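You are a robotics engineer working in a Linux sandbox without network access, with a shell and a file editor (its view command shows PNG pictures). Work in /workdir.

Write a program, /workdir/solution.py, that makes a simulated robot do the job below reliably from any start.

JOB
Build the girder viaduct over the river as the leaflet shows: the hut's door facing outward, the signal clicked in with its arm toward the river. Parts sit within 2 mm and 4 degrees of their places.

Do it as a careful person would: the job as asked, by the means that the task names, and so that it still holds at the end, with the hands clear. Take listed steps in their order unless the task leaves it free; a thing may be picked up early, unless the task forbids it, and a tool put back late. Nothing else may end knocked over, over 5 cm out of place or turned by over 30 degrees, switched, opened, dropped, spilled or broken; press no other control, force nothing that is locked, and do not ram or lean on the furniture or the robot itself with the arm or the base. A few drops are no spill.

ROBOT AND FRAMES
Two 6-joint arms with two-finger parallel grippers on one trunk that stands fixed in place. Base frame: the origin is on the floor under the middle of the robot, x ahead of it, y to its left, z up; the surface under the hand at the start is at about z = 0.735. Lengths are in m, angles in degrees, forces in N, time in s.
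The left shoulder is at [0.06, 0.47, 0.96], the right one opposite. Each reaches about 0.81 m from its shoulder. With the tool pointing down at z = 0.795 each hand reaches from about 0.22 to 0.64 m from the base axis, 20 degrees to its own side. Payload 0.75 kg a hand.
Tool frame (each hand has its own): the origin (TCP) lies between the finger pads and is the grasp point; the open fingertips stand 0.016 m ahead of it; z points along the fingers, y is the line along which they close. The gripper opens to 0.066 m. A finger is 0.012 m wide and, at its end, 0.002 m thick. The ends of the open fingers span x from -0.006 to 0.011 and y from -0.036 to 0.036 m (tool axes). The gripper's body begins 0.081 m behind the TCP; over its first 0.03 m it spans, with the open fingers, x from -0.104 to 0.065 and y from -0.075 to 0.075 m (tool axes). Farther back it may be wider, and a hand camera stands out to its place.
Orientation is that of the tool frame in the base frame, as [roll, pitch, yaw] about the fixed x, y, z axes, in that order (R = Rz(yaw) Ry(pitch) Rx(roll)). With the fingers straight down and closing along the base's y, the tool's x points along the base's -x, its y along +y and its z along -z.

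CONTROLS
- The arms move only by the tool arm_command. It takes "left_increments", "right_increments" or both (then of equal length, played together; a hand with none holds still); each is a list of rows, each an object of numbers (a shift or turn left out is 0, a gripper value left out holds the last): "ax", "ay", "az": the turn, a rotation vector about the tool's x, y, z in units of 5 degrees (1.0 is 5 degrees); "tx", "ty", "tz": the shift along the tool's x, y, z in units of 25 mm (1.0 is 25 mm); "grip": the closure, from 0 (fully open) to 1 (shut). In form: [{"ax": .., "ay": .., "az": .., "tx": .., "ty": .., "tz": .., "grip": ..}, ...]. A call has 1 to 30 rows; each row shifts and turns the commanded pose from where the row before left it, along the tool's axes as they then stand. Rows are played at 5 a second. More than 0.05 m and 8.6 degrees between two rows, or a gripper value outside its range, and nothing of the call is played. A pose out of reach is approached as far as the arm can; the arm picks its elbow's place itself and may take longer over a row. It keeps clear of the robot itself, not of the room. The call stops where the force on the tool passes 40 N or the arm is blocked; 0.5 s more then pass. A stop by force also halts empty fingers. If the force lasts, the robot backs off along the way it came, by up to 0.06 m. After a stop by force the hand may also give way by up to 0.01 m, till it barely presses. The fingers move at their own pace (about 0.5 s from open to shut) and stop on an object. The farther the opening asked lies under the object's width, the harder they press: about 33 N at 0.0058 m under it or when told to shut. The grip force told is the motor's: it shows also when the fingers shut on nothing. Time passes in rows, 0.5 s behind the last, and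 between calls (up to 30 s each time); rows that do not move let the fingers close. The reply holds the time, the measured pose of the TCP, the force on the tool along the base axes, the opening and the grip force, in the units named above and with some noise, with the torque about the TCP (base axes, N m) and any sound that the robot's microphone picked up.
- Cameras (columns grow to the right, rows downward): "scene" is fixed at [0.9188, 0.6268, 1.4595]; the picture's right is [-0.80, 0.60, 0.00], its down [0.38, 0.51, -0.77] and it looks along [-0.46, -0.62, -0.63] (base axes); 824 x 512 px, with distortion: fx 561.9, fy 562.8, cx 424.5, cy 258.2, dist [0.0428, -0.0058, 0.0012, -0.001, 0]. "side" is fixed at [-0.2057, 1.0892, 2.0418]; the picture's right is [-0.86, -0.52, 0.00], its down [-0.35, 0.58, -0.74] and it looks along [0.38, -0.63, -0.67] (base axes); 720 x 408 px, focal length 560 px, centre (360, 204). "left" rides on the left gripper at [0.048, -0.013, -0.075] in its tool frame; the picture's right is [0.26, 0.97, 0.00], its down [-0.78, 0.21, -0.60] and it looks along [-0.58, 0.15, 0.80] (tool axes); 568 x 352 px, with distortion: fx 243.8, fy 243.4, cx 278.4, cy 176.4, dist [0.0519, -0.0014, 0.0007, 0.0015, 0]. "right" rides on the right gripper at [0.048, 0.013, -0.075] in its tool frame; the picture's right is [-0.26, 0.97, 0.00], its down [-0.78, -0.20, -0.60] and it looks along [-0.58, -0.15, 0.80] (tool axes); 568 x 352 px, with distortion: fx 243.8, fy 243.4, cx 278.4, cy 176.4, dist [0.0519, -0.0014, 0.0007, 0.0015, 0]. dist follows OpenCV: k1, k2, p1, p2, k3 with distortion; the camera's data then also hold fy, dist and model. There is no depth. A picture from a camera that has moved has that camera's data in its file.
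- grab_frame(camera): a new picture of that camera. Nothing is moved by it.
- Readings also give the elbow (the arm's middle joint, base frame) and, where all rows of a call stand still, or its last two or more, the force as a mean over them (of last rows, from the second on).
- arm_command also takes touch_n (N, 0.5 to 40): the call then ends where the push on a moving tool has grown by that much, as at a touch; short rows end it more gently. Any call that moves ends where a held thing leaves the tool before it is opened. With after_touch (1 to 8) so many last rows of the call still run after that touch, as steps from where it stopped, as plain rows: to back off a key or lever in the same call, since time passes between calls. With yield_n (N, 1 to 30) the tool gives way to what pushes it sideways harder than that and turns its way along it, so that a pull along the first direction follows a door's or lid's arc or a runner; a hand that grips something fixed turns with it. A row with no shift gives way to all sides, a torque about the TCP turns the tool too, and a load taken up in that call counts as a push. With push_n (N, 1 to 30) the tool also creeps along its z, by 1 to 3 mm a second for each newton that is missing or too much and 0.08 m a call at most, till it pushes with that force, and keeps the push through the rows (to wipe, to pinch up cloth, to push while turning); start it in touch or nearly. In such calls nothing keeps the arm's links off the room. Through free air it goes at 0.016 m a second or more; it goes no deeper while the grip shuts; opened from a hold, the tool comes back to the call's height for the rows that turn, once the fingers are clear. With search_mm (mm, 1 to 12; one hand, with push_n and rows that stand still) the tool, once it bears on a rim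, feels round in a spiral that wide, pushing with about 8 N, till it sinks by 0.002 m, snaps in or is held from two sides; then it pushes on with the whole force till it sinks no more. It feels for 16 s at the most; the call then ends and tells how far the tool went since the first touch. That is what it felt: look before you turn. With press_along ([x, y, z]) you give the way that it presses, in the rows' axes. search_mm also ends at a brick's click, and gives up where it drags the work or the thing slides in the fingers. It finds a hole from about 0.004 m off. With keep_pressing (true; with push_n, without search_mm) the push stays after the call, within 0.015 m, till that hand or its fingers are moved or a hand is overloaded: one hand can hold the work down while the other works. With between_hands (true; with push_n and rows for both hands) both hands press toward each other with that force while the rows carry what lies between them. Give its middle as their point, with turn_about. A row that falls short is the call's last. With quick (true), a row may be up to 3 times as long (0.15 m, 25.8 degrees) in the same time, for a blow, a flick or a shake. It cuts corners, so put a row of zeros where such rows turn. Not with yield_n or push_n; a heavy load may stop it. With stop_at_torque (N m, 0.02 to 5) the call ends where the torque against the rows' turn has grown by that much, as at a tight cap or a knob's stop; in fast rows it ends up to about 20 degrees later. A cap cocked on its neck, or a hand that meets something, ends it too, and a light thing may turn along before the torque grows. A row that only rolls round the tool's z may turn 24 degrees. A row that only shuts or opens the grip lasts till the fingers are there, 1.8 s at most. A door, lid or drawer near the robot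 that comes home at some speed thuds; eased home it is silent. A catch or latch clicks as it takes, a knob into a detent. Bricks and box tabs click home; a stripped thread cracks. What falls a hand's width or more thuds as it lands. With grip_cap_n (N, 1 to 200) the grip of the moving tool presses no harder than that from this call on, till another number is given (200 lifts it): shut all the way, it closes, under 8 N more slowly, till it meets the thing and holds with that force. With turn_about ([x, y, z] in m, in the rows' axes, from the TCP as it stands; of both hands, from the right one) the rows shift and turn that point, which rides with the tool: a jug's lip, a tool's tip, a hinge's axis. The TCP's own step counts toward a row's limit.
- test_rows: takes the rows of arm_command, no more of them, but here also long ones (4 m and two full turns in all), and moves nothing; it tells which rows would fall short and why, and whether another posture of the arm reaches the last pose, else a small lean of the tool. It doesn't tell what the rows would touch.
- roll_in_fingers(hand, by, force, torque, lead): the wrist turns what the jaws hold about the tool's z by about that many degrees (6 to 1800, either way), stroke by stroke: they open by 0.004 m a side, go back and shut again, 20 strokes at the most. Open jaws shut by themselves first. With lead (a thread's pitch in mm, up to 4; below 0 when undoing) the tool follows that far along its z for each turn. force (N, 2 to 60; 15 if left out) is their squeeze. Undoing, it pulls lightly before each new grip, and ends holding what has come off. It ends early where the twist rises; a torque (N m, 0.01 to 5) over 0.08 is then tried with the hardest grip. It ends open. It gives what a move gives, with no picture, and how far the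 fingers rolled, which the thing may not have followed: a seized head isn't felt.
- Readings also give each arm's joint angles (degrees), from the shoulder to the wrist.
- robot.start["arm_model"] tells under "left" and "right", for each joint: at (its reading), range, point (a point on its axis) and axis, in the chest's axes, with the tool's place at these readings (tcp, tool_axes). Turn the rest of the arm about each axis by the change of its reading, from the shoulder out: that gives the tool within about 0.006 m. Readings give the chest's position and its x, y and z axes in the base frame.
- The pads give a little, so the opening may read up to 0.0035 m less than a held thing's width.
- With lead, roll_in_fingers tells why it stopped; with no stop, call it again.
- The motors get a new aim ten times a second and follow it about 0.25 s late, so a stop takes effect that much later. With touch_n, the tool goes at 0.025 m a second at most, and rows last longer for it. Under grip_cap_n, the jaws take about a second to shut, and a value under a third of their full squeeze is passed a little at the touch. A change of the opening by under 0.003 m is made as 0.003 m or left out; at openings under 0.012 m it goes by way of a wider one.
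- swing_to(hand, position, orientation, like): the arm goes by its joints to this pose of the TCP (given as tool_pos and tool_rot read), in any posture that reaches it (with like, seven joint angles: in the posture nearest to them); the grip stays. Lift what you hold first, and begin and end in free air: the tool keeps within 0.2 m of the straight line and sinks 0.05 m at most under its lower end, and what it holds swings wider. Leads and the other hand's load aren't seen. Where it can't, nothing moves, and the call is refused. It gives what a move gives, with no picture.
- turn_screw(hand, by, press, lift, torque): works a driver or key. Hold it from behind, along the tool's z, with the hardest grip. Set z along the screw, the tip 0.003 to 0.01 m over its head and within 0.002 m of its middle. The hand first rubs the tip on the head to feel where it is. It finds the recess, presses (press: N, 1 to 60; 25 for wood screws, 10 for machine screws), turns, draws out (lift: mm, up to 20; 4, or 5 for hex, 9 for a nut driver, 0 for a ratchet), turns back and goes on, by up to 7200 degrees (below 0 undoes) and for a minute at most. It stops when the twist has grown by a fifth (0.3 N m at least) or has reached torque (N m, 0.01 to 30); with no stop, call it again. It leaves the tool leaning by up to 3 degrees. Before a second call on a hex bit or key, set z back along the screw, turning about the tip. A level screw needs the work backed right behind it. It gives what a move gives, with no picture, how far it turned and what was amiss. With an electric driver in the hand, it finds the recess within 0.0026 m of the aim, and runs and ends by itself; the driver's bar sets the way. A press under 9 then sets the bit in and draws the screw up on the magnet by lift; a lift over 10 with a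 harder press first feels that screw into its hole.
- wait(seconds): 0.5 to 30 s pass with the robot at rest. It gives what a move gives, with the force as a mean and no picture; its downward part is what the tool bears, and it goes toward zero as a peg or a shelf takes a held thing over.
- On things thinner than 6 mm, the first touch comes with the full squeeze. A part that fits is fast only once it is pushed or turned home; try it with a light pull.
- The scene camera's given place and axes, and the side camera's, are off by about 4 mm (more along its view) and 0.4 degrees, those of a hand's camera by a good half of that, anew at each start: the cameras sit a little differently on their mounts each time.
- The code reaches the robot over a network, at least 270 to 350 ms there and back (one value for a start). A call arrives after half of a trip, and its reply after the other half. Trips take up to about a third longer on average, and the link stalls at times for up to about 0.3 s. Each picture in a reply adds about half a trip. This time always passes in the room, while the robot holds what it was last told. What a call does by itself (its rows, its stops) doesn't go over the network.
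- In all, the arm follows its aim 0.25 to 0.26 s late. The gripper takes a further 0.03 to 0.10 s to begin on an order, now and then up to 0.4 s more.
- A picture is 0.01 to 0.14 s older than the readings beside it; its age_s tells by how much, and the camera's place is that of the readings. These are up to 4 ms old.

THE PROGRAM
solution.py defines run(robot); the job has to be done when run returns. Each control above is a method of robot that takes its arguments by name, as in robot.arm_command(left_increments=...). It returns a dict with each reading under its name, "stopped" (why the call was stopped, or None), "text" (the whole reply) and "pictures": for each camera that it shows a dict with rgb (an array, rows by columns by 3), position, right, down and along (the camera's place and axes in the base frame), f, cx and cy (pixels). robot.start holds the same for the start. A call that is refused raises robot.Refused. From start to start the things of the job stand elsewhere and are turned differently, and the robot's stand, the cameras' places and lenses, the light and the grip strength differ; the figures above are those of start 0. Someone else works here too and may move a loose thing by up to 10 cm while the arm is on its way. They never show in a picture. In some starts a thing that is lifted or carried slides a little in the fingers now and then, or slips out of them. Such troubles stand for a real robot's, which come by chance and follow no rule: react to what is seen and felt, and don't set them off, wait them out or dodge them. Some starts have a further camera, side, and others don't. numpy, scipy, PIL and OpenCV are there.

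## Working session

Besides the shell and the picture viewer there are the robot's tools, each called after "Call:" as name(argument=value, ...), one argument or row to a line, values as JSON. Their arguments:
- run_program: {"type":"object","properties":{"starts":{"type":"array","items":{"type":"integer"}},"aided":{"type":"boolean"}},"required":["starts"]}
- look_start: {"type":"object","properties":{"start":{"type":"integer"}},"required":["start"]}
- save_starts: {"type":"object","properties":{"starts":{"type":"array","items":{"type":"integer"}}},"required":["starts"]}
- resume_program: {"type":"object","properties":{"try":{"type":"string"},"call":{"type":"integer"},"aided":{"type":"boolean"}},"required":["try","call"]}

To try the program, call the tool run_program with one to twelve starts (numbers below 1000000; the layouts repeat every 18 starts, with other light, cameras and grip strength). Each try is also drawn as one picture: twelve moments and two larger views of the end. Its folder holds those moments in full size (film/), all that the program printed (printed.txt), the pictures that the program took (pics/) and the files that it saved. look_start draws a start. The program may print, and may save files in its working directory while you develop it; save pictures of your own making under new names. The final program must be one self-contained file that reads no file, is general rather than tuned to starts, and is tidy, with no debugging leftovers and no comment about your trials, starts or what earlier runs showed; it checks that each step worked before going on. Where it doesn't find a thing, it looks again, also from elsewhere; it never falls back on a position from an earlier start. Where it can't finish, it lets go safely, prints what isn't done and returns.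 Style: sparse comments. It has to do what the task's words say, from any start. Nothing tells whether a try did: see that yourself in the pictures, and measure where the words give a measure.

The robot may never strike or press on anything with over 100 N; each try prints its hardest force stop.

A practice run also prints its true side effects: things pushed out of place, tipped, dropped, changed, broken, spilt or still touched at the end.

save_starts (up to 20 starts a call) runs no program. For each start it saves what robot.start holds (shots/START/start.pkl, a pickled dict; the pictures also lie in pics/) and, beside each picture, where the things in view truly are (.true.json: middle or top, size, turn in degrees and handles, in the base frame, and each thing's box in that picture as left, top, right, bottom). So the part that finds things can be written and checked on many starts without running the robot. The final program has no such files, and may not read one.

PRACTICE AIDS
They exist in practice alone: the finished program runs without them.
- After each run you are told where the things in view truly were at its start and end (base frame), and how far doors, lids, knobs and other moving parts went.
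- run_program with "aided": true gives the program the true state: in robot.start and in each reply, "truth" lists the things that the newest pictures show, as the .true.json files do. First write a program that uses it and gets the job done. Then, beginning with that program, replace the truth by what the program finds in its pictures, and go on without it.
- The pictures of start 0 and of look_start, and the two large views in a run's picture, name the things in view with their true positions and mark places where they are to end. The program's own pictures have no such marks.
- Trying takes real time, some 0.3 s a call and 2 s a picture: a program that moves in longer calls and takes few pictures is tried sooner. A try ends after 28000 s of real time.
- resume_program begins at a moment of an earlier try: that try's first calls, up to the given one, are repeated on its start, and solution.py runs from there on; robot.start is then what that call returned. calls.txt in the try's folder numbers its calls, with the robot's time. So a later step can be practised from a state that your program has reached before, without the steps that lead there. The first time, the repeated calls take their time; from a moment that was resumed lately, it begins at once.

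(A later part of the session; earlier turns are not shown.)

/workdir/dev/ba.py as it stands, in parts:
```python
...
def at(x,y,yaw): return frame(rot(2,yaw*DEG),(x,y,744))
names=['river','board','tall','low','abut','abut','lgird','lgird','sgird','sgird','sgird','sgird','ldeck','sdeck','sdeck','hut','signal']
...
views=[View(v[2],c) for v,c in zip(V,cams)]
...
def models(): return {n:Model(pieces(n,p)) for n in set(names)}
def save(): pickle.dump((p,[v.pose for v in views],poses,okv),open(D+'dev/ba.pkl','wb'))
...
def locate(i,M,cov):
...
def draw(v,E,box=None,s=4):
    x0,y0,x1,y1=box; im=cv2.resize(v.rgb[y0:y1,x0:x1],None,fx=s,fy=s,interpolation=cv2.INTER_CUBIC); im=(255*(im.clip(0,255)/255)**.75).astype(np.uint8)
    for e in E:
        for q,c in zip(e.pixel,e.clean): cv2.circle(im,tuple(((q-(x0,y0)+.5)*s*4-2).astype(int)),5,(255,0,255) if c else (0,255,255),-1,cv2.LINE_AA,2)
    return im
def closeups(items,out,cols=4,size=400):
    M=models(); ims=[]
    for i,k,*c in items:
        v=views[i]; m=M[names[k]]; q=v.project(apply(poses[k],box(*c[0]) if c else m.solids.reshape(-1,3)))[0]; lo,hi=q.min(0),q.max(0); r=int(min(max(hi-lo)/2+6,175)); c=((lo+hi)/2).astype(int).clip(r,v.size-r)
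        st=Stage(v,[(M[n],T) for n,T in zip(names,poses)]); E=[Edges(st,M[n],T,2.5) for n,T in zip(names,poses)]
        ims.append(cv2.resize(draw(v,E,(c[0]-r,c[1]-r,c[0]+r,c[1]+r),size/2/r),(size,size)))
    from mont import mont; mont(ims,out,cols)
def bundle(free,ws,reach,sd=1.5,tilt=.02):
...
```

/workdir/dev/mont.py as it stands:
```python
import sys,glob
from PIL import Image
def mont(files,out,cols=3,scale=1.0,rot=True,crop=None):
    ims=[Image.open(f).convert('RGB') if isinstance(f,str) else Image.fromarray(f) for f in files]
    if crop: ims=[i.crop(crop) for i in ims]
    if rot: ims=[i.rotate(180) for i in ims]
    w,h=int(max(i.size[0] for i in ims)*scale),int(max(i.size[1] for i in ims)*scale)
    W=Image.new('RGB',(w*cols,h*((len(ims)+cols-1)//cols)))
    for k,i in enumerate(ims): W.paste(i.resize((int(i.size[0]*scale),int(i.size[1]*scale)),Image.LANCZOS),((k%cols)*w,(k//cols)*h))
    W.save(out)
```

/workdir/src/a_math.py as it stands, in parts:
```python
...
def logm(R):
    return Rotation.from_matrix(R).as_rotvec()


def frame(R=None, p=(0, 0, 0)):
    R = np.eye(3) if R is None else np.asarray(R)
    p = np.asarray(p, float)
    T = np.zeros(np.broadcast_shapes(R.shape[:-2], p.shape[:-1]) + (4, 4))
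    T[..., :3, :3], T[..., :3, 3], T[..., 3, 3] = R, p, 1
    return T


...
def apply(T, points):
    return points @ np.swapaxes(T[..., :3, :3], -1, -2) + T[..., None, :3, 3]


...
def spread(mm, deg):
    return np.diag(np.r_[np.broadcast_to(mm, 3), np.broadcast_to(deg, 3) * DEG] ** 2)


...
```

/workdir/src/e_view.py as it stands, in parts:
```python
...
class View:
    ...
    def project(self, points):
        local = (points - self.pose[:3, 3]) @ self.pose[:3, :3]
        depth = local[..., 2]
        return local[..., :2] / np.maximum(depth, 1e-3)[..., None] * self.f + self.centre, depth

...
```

View /workdir/dev/a.png

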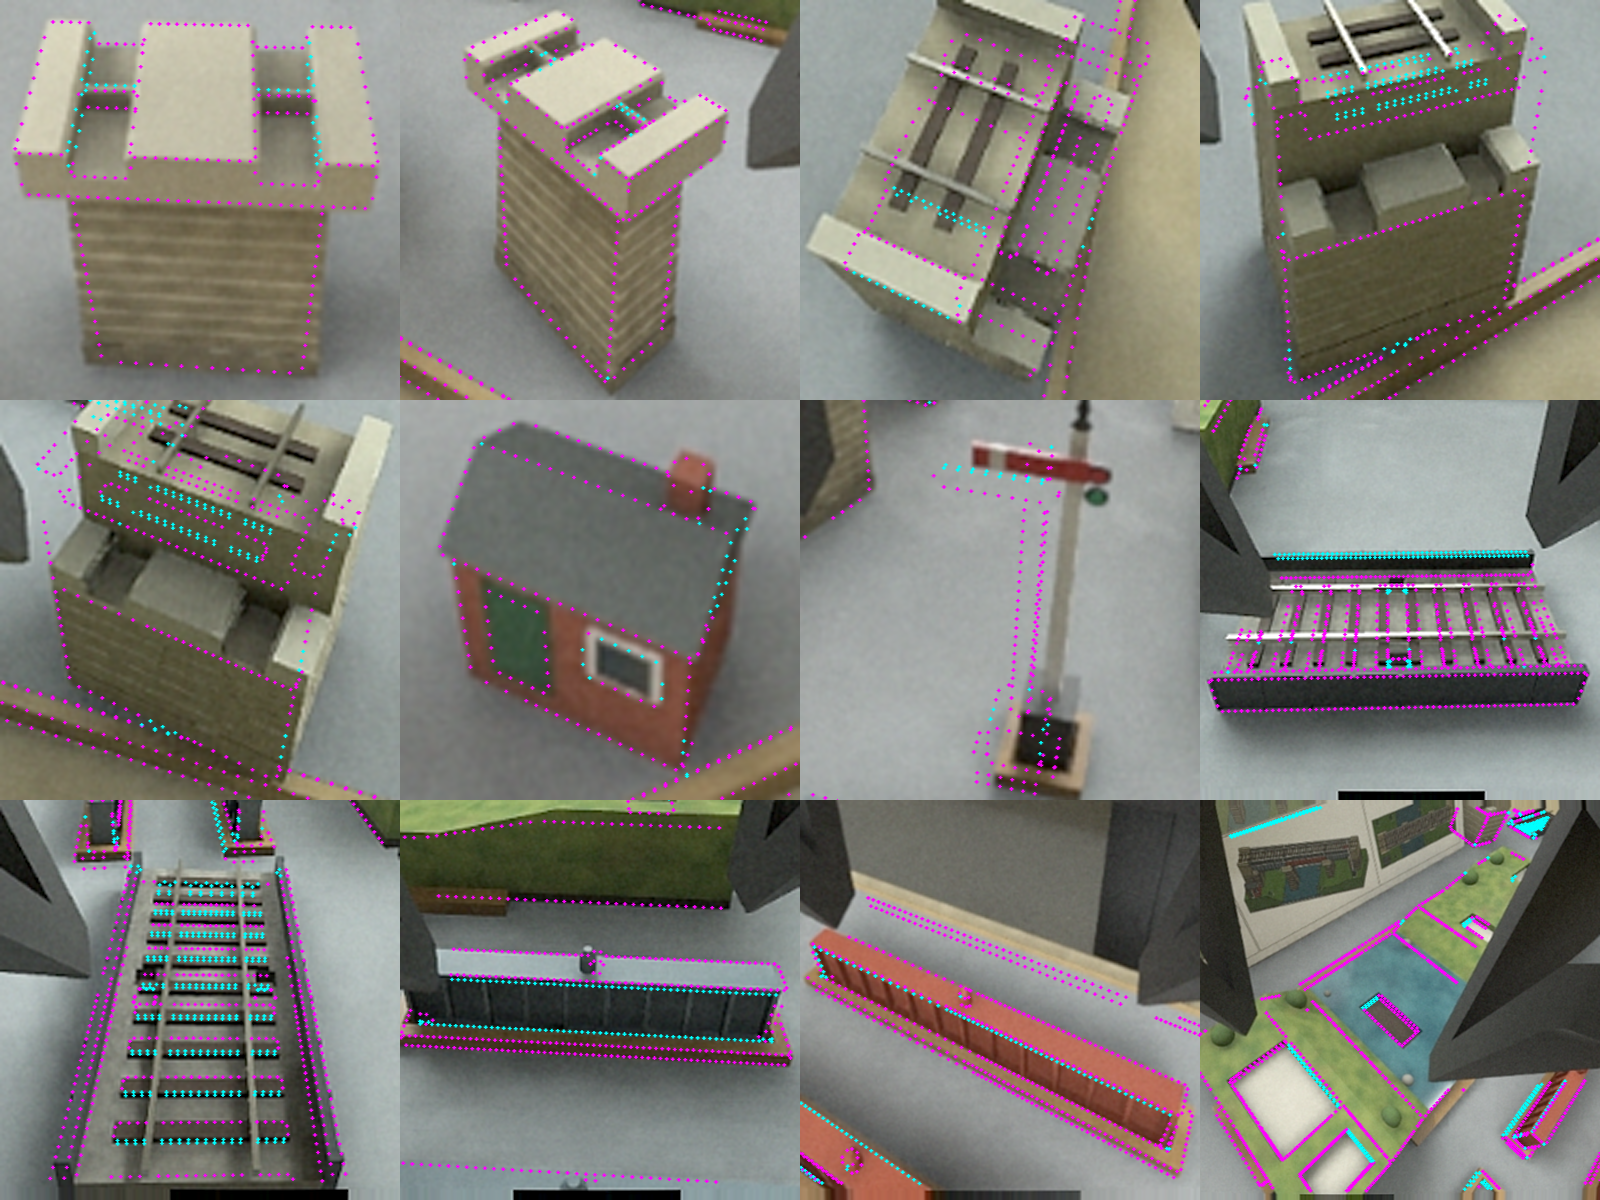

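View /workdir/start0/pics/000_scene.png

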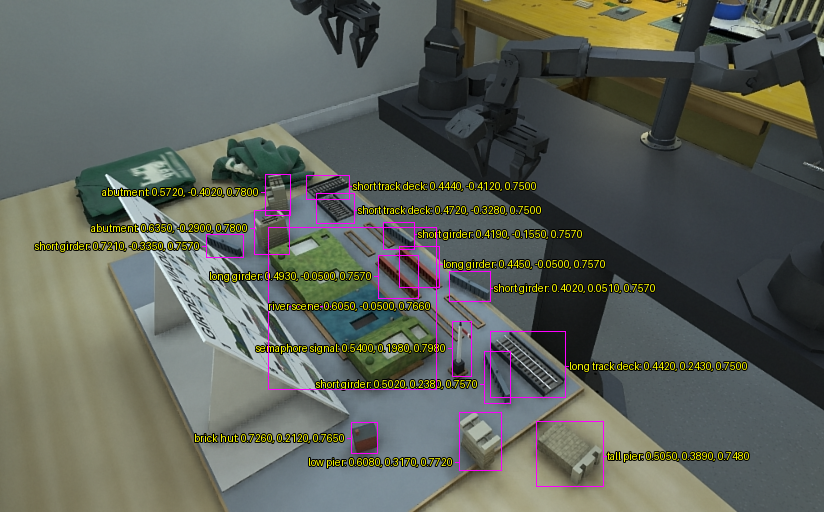

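```bash
cd /workdir/dev; python3 - <<'E'
import json
d=json.load(open('../shots/8/pics/000_scene.true.json'))
for t in d['things']: print(t['name'],t['centre'],t['size'],t['yaw'],t['foot_top_z'], {k:v for k,v in t.items() if k not in('name','centre','size','yaw','tilt','foot_top_z','box')})
E
cat > /tmp/c1.py <<'E'
exec(open('/workdir/dev/ba.py').read()); sys.path.insert(0,'/workdir/dev')
from mont import mont
def raw(items,out,cols=4,size=400):
    M=models(); ims=[]
    for i,k,*c in items:
        v=views[i]; m=M[names[k]]; q=v.project(apply(poses[k],box(*c[0]) if c else m.solids.reshape(-1,3)))[0]; lo,hi=q.min(0),q.max(0); r=int(min(max(hi-lo)/2+6,175)); c=((lo+hi)/2).astype(int).clip(r,v.size-r)
        ims.append(cv2.resize(draw(v,[],(c[0]-r,c[1]-r,c[0]+r,c[1]+r),size/2/r),(size,size)))
    mont(ims,out,cols)
raw([(i,4) for i in range(60,67)]+[(i,16) for i in range(22,27)],'/workdir/dev/a.png')
E
python3 /tmp/c1.py
```

```text
tall pier [0.475, 0.296, 0.78] [0.028, 0.052, 0.072] -113.0 [0.744, 0.816] {}
low pier [0.576, 0.294, 0.772] [0.028, 0.052, 0.056] -16.0 [0.744, 0.8] {}
abutment [0.585, -0.3, 0.78] [0.038, 0.053, 0.072] -103.0 [0.744, 0.816] {}
abutment [0.366, -0.407, 0.78] [0.038, 0.053, 0.072] 82.0 [0.744, 0.816] {}
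long girder [0.295, -0.05, 0.757] [0.122, 0.008, 0.026] -90.0 [0.744, 0.77] {}
short girder [0.295, 0.09, 0.757] [0.087, 0.008, 0.026] -90.0 [0.744, 0.77] {}
short girder [0.295, -0.19, 0.757] [0.087, 0.008, 0.026] -90.0 [0.744, 0.77] {}
long girder [0.343, -0.05, 0.757] [0.122, 0.008, 0.026] -90.0 [0.744, 0.77] {}
short girder [0.348, 0.198, 0.757] [0.087, 0.008, 0.026] -93.0 [0.744, 0.77] {}
short girder [0.343, -0.19, 0.757] [0.087, 0.008, 0.026] -90.0 [0.744, 0.77] {}
long track deck [0.266, 0.294, 0.75] [0.123, 0.044, 0.012] -91.0 [0.744, 0.756] {}
short track deck [0.322, -0.297, 0.75] [0.087, 0.044, 0.012] 83.0 [0.744, 0.756] {}
short track deck [0.54, -0.412, 0.75] [0.087, 0.044, 0.012] 81.0 [0.744, 0.756] {}
brick hut [0.385, 0.308, 0.765] [0.032, 0.022, 0.043] 132.0 [0.744, 0.787] {}
semaphore signal [0.39, 0.198, 0.798] [0.029, 0.014, 0.108] -90.0 [0.744, 0.852] {}
river scene [0.455, -0.05, 0.766] [0.372, 0.124, 0.045] -90.0 [0.744, 0.789] {}
```

View /workdir/dev/a.png

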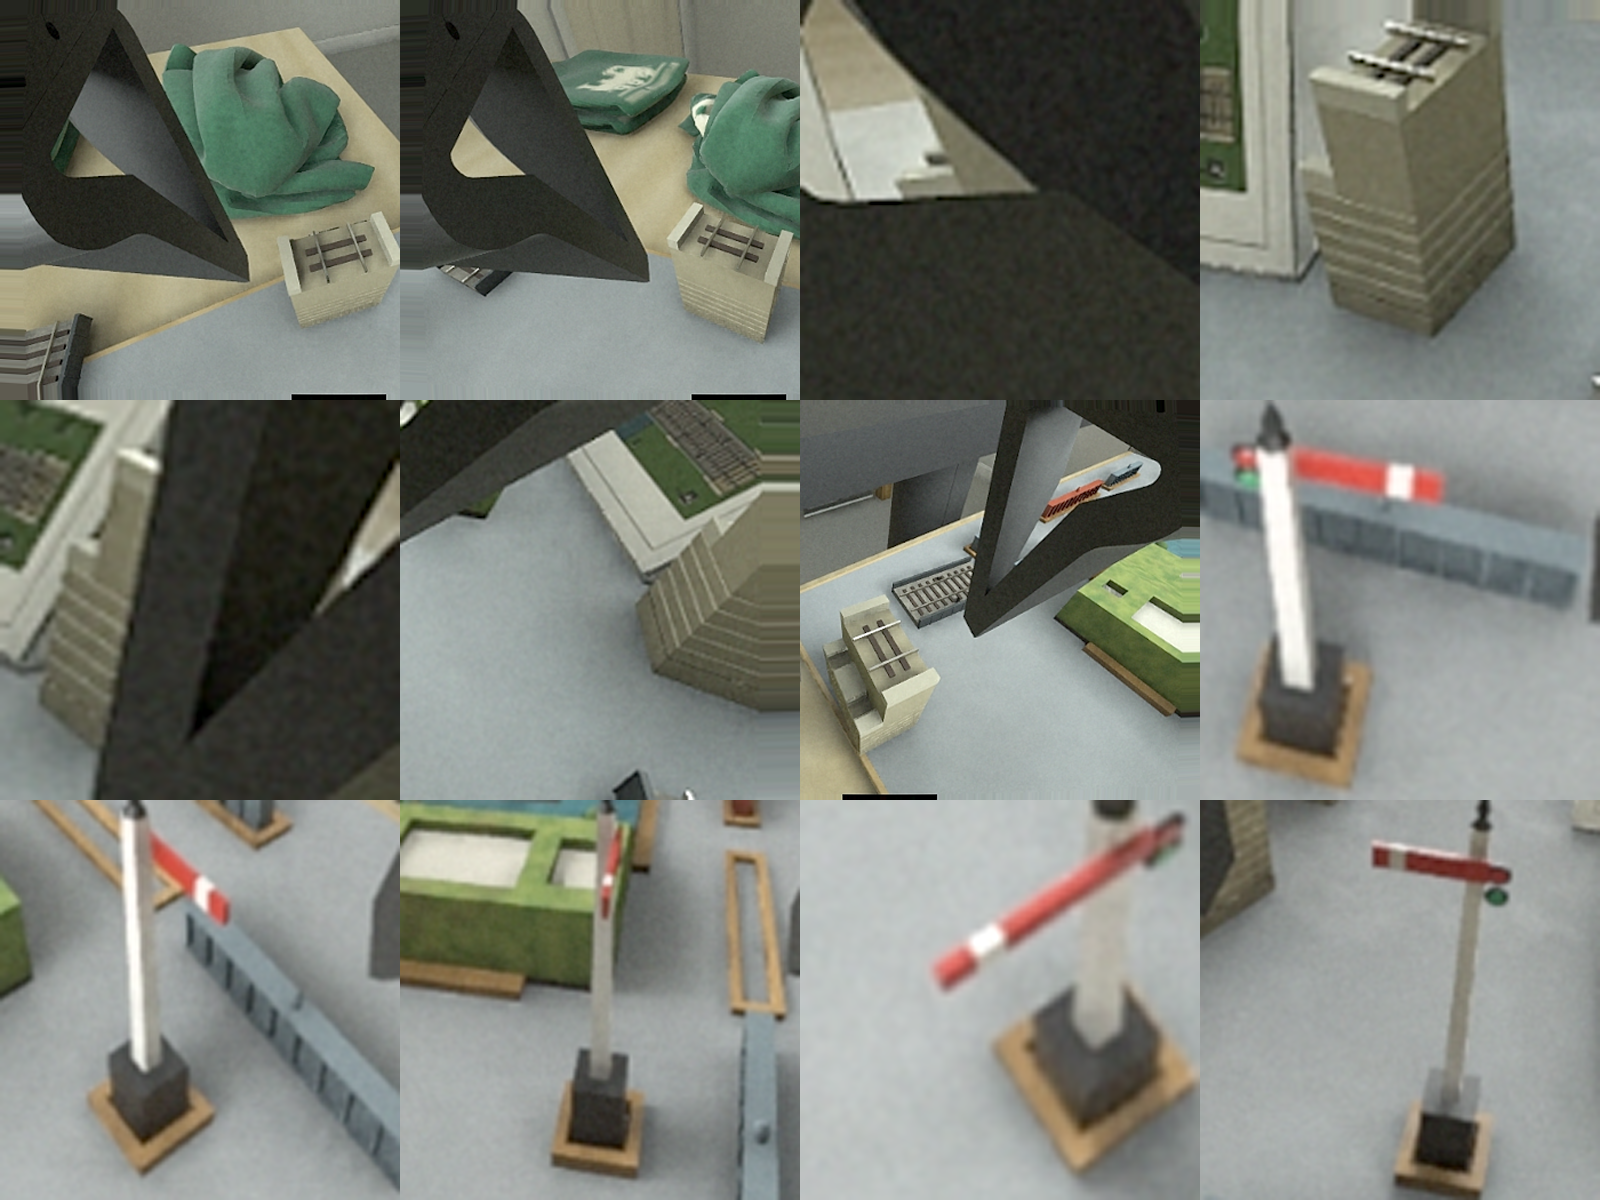

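```bash
cd /workdir/dev; cat > /tmp/c2.py <<'E'
exec(open('/workdir/dev/ba.py').read()); sys.path.insert(0,'/workdir/dev')
for k in (4,5): poses[k]=poses[k]@frame(rot(2,np.pi))
poses[16]=at(390,198,-90)
p.update(ab_wall=5,ab_s0=-11,ab_s1=-3,ab_x0=-19,ab_x1=19,ab_y=51,sh_x=20,sh_y=42,ab_top=64,ab_step=48,ab_floor=43,ab_par=21)
print(poses[16][:3,3])
save()
closeups([(i,5) for i in range(60,67)]+[(i,16) for i in range(22,27)],'/workdir/dev/a.png')
E
python3 /tmp/c2.py
```

```text
[390. 198. 744.]
```

View /workdir/dev/a.png

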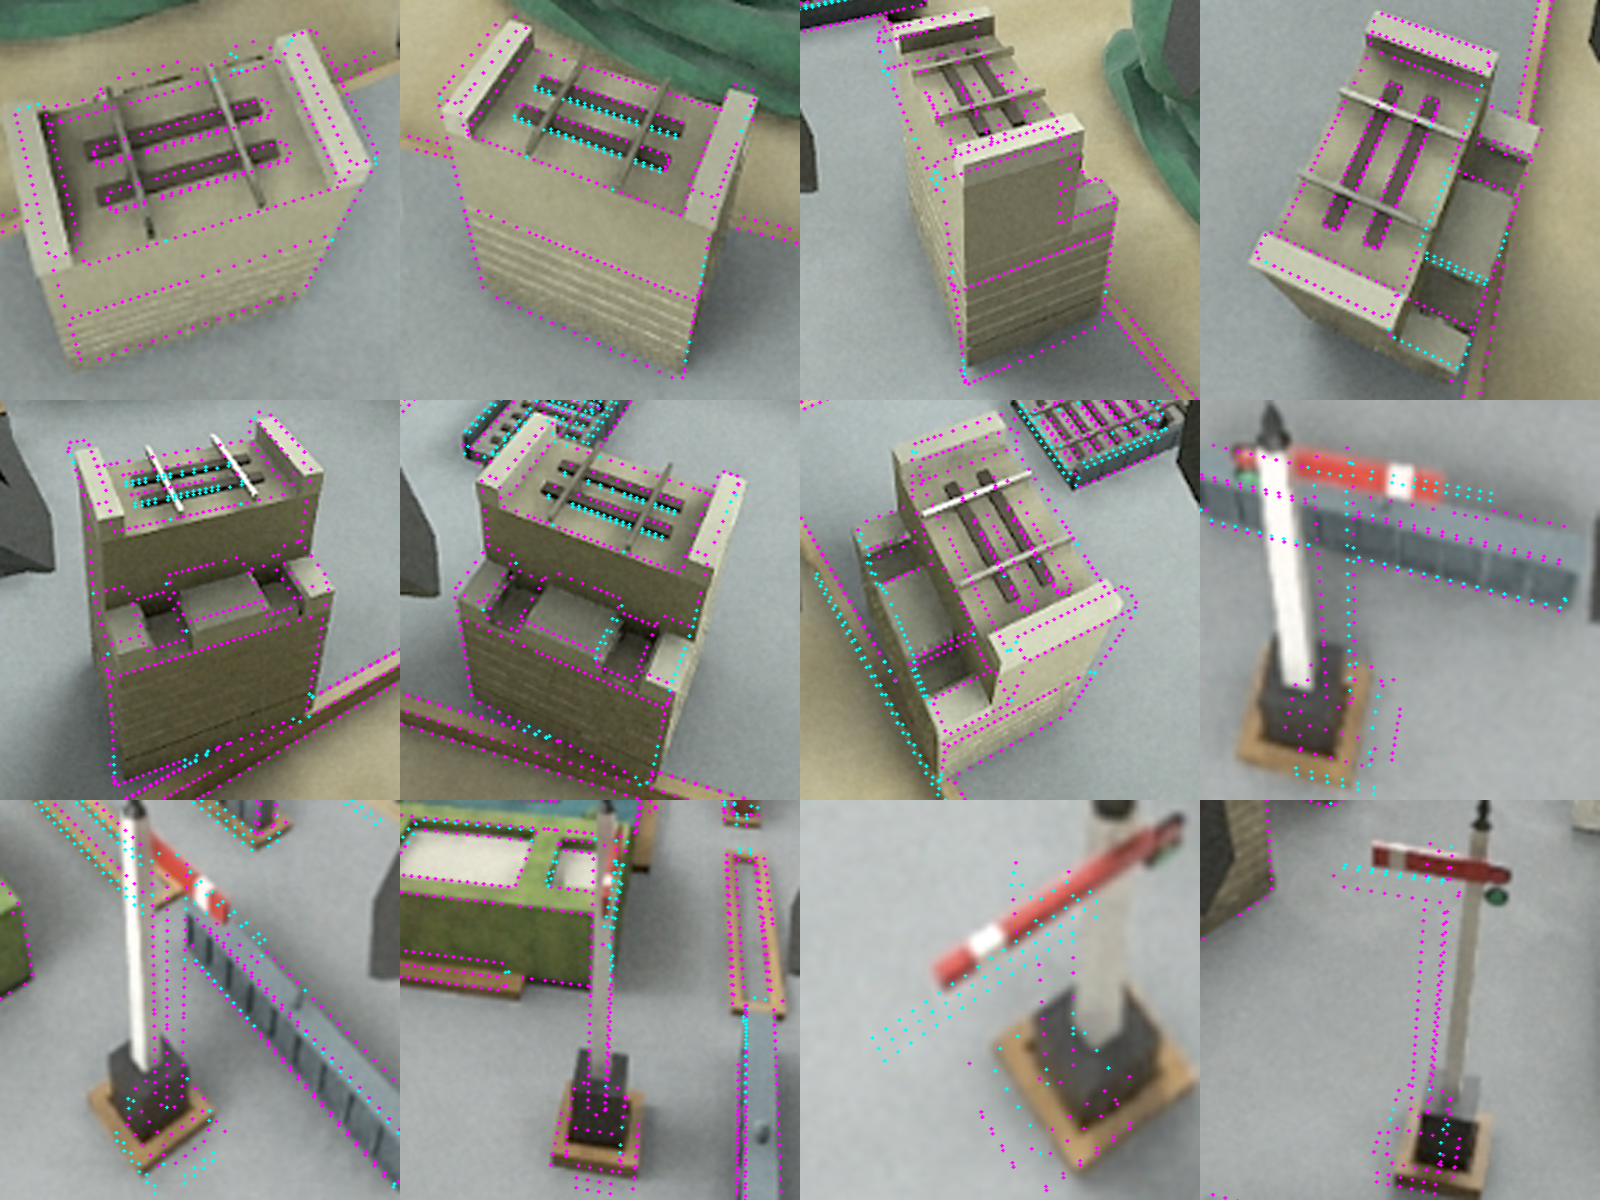

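```bash
cd /workdir/dev; cat > /tmp/c3.py <<'E'
exec(open('/workdir/dev/ba.py').read()); sys.path.insert(0,'/workdir/dev')
poses[16]=at(390,190.5,-90); p.update(sh_u=-240.5,s_az0=92,s_az1=97,s_bh=20)
t=time.time(); M=models()
s=np.array([locate(i,M,spread(2.5,1.2)) for i in range(95)]); print(s.round(2),time.time()-t)
okv=s>.35
fixed=set('r_l r_w gl gs g_w cap_x cap_y dl ds d_w d_h h_rx h_ry b_h'.split())
free=[k for k in p if k not in fixed]
for reach,ws in ((5,(2.5,2,1.5)),(4,(2,1.5,1)),(3,(1.5,1,.8))):
    sd=bundle(free,ws,reach); print(time.time()-t)
save()
print({k:round(v,1) for k,v in p.items()})
for n,T in zip(names,poses): print(n,T[:3,3],np.degrees(logm(T[:3,:3])))
closeups([(1,2),(3,2),(63,5),(64,5),(65,5),(17,15),(26,16),(69,13),(31,12),(38,8),(45,6),(52,0)],'/workdir/dev/a.png')
E
python3 /tmp/c3.py
```

```text
[0.66 0.63 0.63 0.63 0.71 0.72 0.64 0.62 0.61 0.64 0.71 0.66 0.67 0.67 0.69 0.62 0.64 0.64 0.66 0.68 0.68 0.64 0.58 0.61 0.62 0.59 0.59 0.63 0.66 0.63 0.59 0.6  0.66
 0.58 0.69 0.76 0.62 0.54 0.57 0.62 0.54 0.54 0.65 0.54 0.61 0.57 0.59 0.54 0.48 0.61 0.6  0.61 0.58 0.58 0.52 0.55 0.55 0.58 0.52 0.5  0.66 0.7  0.68 0.69 0.65 0.67
 0.64 0.65 0.66 0.65 0.61 0.62 0.59 0.63 0.61 0.61 0.61 0.56 0.57 0.61 0.66 0.64 0.65 0.61 0.6  0.62 0.67 0.59 0.6  0.59 0.59 0.54 0.62 0.62 0.6 ] 49.714928150177
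n 58469 rms 0.61 mad 0.528
56.538118839263916
n 51959 rms 0.483 mad 0.441
62.74817132949829
n 50502 rms 0.401 mad 0.358
68.85867285728455
{'r_l': 372, 'r_w': 124, 'z_bank': 35.7, 'z_riv': 9.8, 'z_ter': 25.8, 'u1': -135.6, 'u2': -106.0, 'z2': 17.0, 'u3': -96.5, 'u4': 12.9, 'u5': 24.3, 'z5': 15.8, 'u6': 39.8, 'u7': 86.8, 'u8': 127.8, 'ab_u': 158.0, 'ab_l': 38.5, 'ab_w': 52.4, 'ab_d': 5.6, 'pi_u': 62.1, 'pi_l': 22.3, 'pi_w': 46.3, 'pt_d': 5.6, 'pl_d': 5.5, 'hut_u': -158.0, 'hut_v': -46.9, 'hut_pl': 30.5, 'hut_pw': 20.4, 'hut_d': 5.6, 'sg_u': 157.9, 'sg_v': -47.1, 'sg_p': 14.5, 'sg_d': 5.8, 'sh_x': 20.3, 'sh_y': 43.8, 'cap_x': 28, 'cap_y': 52, 'cap_h': 10.9, 'sl_d': 5.9, 'sl_in': 9.5, 'sl_out': 18.4, 'web': 1.1, 'web_d': 1.0, 'ab_x0': -19.6, 'ab_x1': 18.1, 'ab_y': 52.3, 'ab_wall': 6.2, 'ab_step': 45.5, 'ab_floor': 41.3, 'ab_top': 65.7, 'ab_par': 20.7, 'ab_h': 71.6, 'ab_sl_in': 9.3, 'ab_sl_out': 17.4, 'ab_cap': 38.7, 'ab_capx': 19.5, 'ab_capy': 52.5, 'ab_s0': -10.7, 'ab_s1': -2.7, 'ab_sw': 3.0, 'ab_sl': 29.8, 'ab_sh': 1.4, 'gl': 122, 'gs': 87, 'g_w': 8, 'g_h': 20.0, 'g_f': 0.9, 'g_web': 3.0, 'pin': 2.6, 'pin_h': 4.8, 'dl': 123, 'ds': 87, 'd_w': 44, 'd_h': 12, 'd_wall': 2.0, 'd_fl': 5.7, 'rail': 8.5, 'rail_w': 1.0, 'rail_h': 7.0, 'sleep_l': 30.2, 'sleep_w': 3.3, 'sleep_h': 4.9, 'sleep_s': 8.2, 'sleep_sl': 8.6, 'hole': 5.0, 'hole_y': 13.8, 'h_x': 29.8, 'h_y': 19.9, 'h_z': 30.0, 'h_rx': 32, 'h_ry': 22, 'h_rz': 38.3, 'h_ez': 30.2, 'ch_x': 9.9, 'ch_y': 3.0, 'ch_w': 4.1, 'ch_z': 43.3, 'do_0': -11.1, 'do_1': -2.0, 'do_z0': 6.2, 'do_z1': 27.8, 'wi_0': 2.6, 'wi_1': 12.1, 'wi_z0': 15.4, 'wi_z1': 26.6, 's_b': 14.2, 's_bh': 22.6, 's_p': 4.5, 's_ph': 104.1, 's_a0': -22.2, 's_a1': 3.6, 's_az0': 94.0, 's_az1': 96.5, 's_ay': -1.8, 'b_u': 379.3, 'b_v0': -201.9, 'b_v1': 315.8, 'b_rim': 3.1, 'b_h':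 9, 'ho_w': 3.7, 'ho_h': 3.7, 'ho_gap': 1.1, 'ho_v0': -159.8, 'ho_v1': -111.9, 'ho_u': 140.0, 'sh_u': -240.0, 'sh_v': -64.9, 'sh_in': 16.4, 'sh_w': 3.5, 'sh_h': 5.8, 'cl_w': 8.2, 'cl_h': 4.8, 'cl_l': 129.6, 'cl_e': 25.4, 'cl_gap': 0.4, 'cl_l2': 60.6}
river [455. -50. 744.] [  0.   0. -90.]
board [455.03 -50.02 744.  ] [ -0.05   0.15 -89.99]
tall [474.76 295.91 744.02] [  -0.03    0.11 -112.9 ]
low [575.56 293.88 743.95] [  0.01   0.03 -15.99]
abut [ 585.26 -299.31  743.98] [ 0.01 -0.01 76.79]
abut [ 365.87 -407.85  744.06] [  0.03   0.   -97.75]
lgird [295.26 -50.21 744.02] [ -0.03   0.03 -89.95]
lgird [343.16 -50.07 743.97] [ -0.02  -0.02 -90.  ]
sgird [295.19  89.89 743.99] [ -0.04   0.01 -90.04]
sgird [ 295.2  -190.27  743.96] [ -0.01   0.02 -90.12]
sgird [348.1  197.96 744.05] [ -0.04   0.02 -93.47]
sgird [ 343.1  -190.08  744.06] [ -0.    -0.02 -90.07]
ldeck [265.77 294.08 743.83] [ -0.     0.03 -90.54]
sdeck [ 322.05 -297.14  743.91] [-0.03  0.02 83.03]
sdeck [ 539.58 -411.9   743.98] [ 0.02 -0.   81.48]
hut [384.93 307.78 744.07] [  0.02  -0.01 132.08]
signal [389.99 189.92 744.  ] [  0.02   0.02 -88.94]
```

View /workdir/dev/a.png

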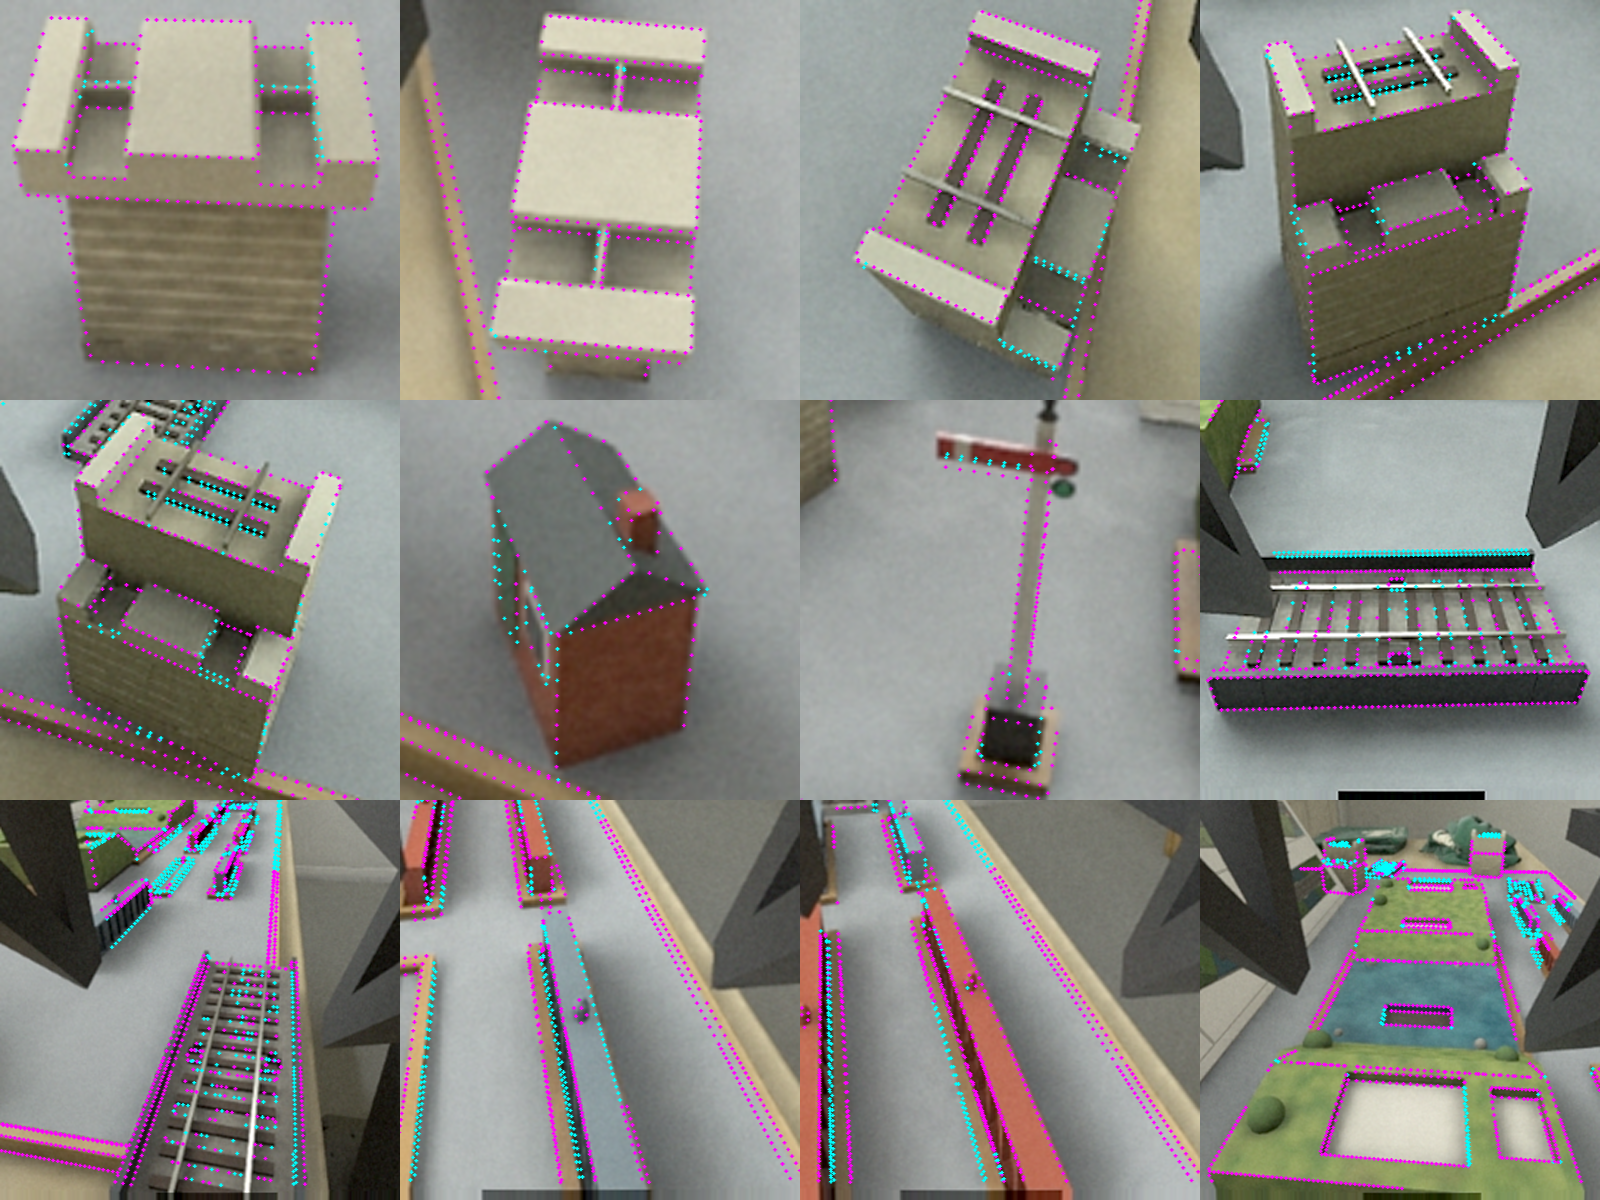

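```bash
cd /workdir/dev; cat >> ba.py <<'E'
def face(i,k,o,a,b,ra,rb,s=10):
    v=views[i]; A,B=np.meshgrid(np.arange(*ra,1/s),np.arange(*rb,1/s)[::-1]); X=np.array(o,float)+A[...,None]*a+B[...,None]*b
    q=v.project(apply(poses[k],X.reshape(-1,3)))[0].reshape(A.shape+(2,)).astype(np.float32)
    im=cv2.remap(v.rgb,q,None,cv2.INTER_CUBIC); im=(255*(im.clip(0,255)/255)**.75).astype(np.uint8)
    for x in range(int(np.ceil(ra[0]/5)*5),int(ra[1]),5):
        cv2.line(im,(int((x-ra[0])*s),0),(int((x-ra[0])*s),8),(255,255,0)); 
        if x%10==0: cv2.putText(im,str(x),(int((x-ra[0])*s)-8,20),0,.4,(255,255,0))
    for y in range(int(np.ceil(rb[0]/5)*5),int(rb[1]),5):
        cv2.line(im,(0,int((rb[1]-y)*s)),(8,int((rb[1]-y)*s)),(255,255,0))
        if y%10==0: cv2.putText(im,str(y),(10,int((rb[1]-y)*s)+4),0,.4,(255,255,0))
    return im
ex,ey,ez=np.eye(3)
sys.path.insert(0,D+'dev')
from mont import mont
E
cat > /tmp/c4.py <<'E'
exec(open('/workdir/dev/ba.py').read())
ims=[face(i,13,(0,0,5),ex,ey,(-66,66),(-25,25),6) for i in (67,68,69,70)]+[face(i,12,(0,0,5),ex,ey,(-66,66),(-25,25),6) for i in (29,30,32,33)]
mont(ims,'/workdir/dev/a.png',2,rot=False)
E
python3 /tmp/c4.py
```

```text
(no output)
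```

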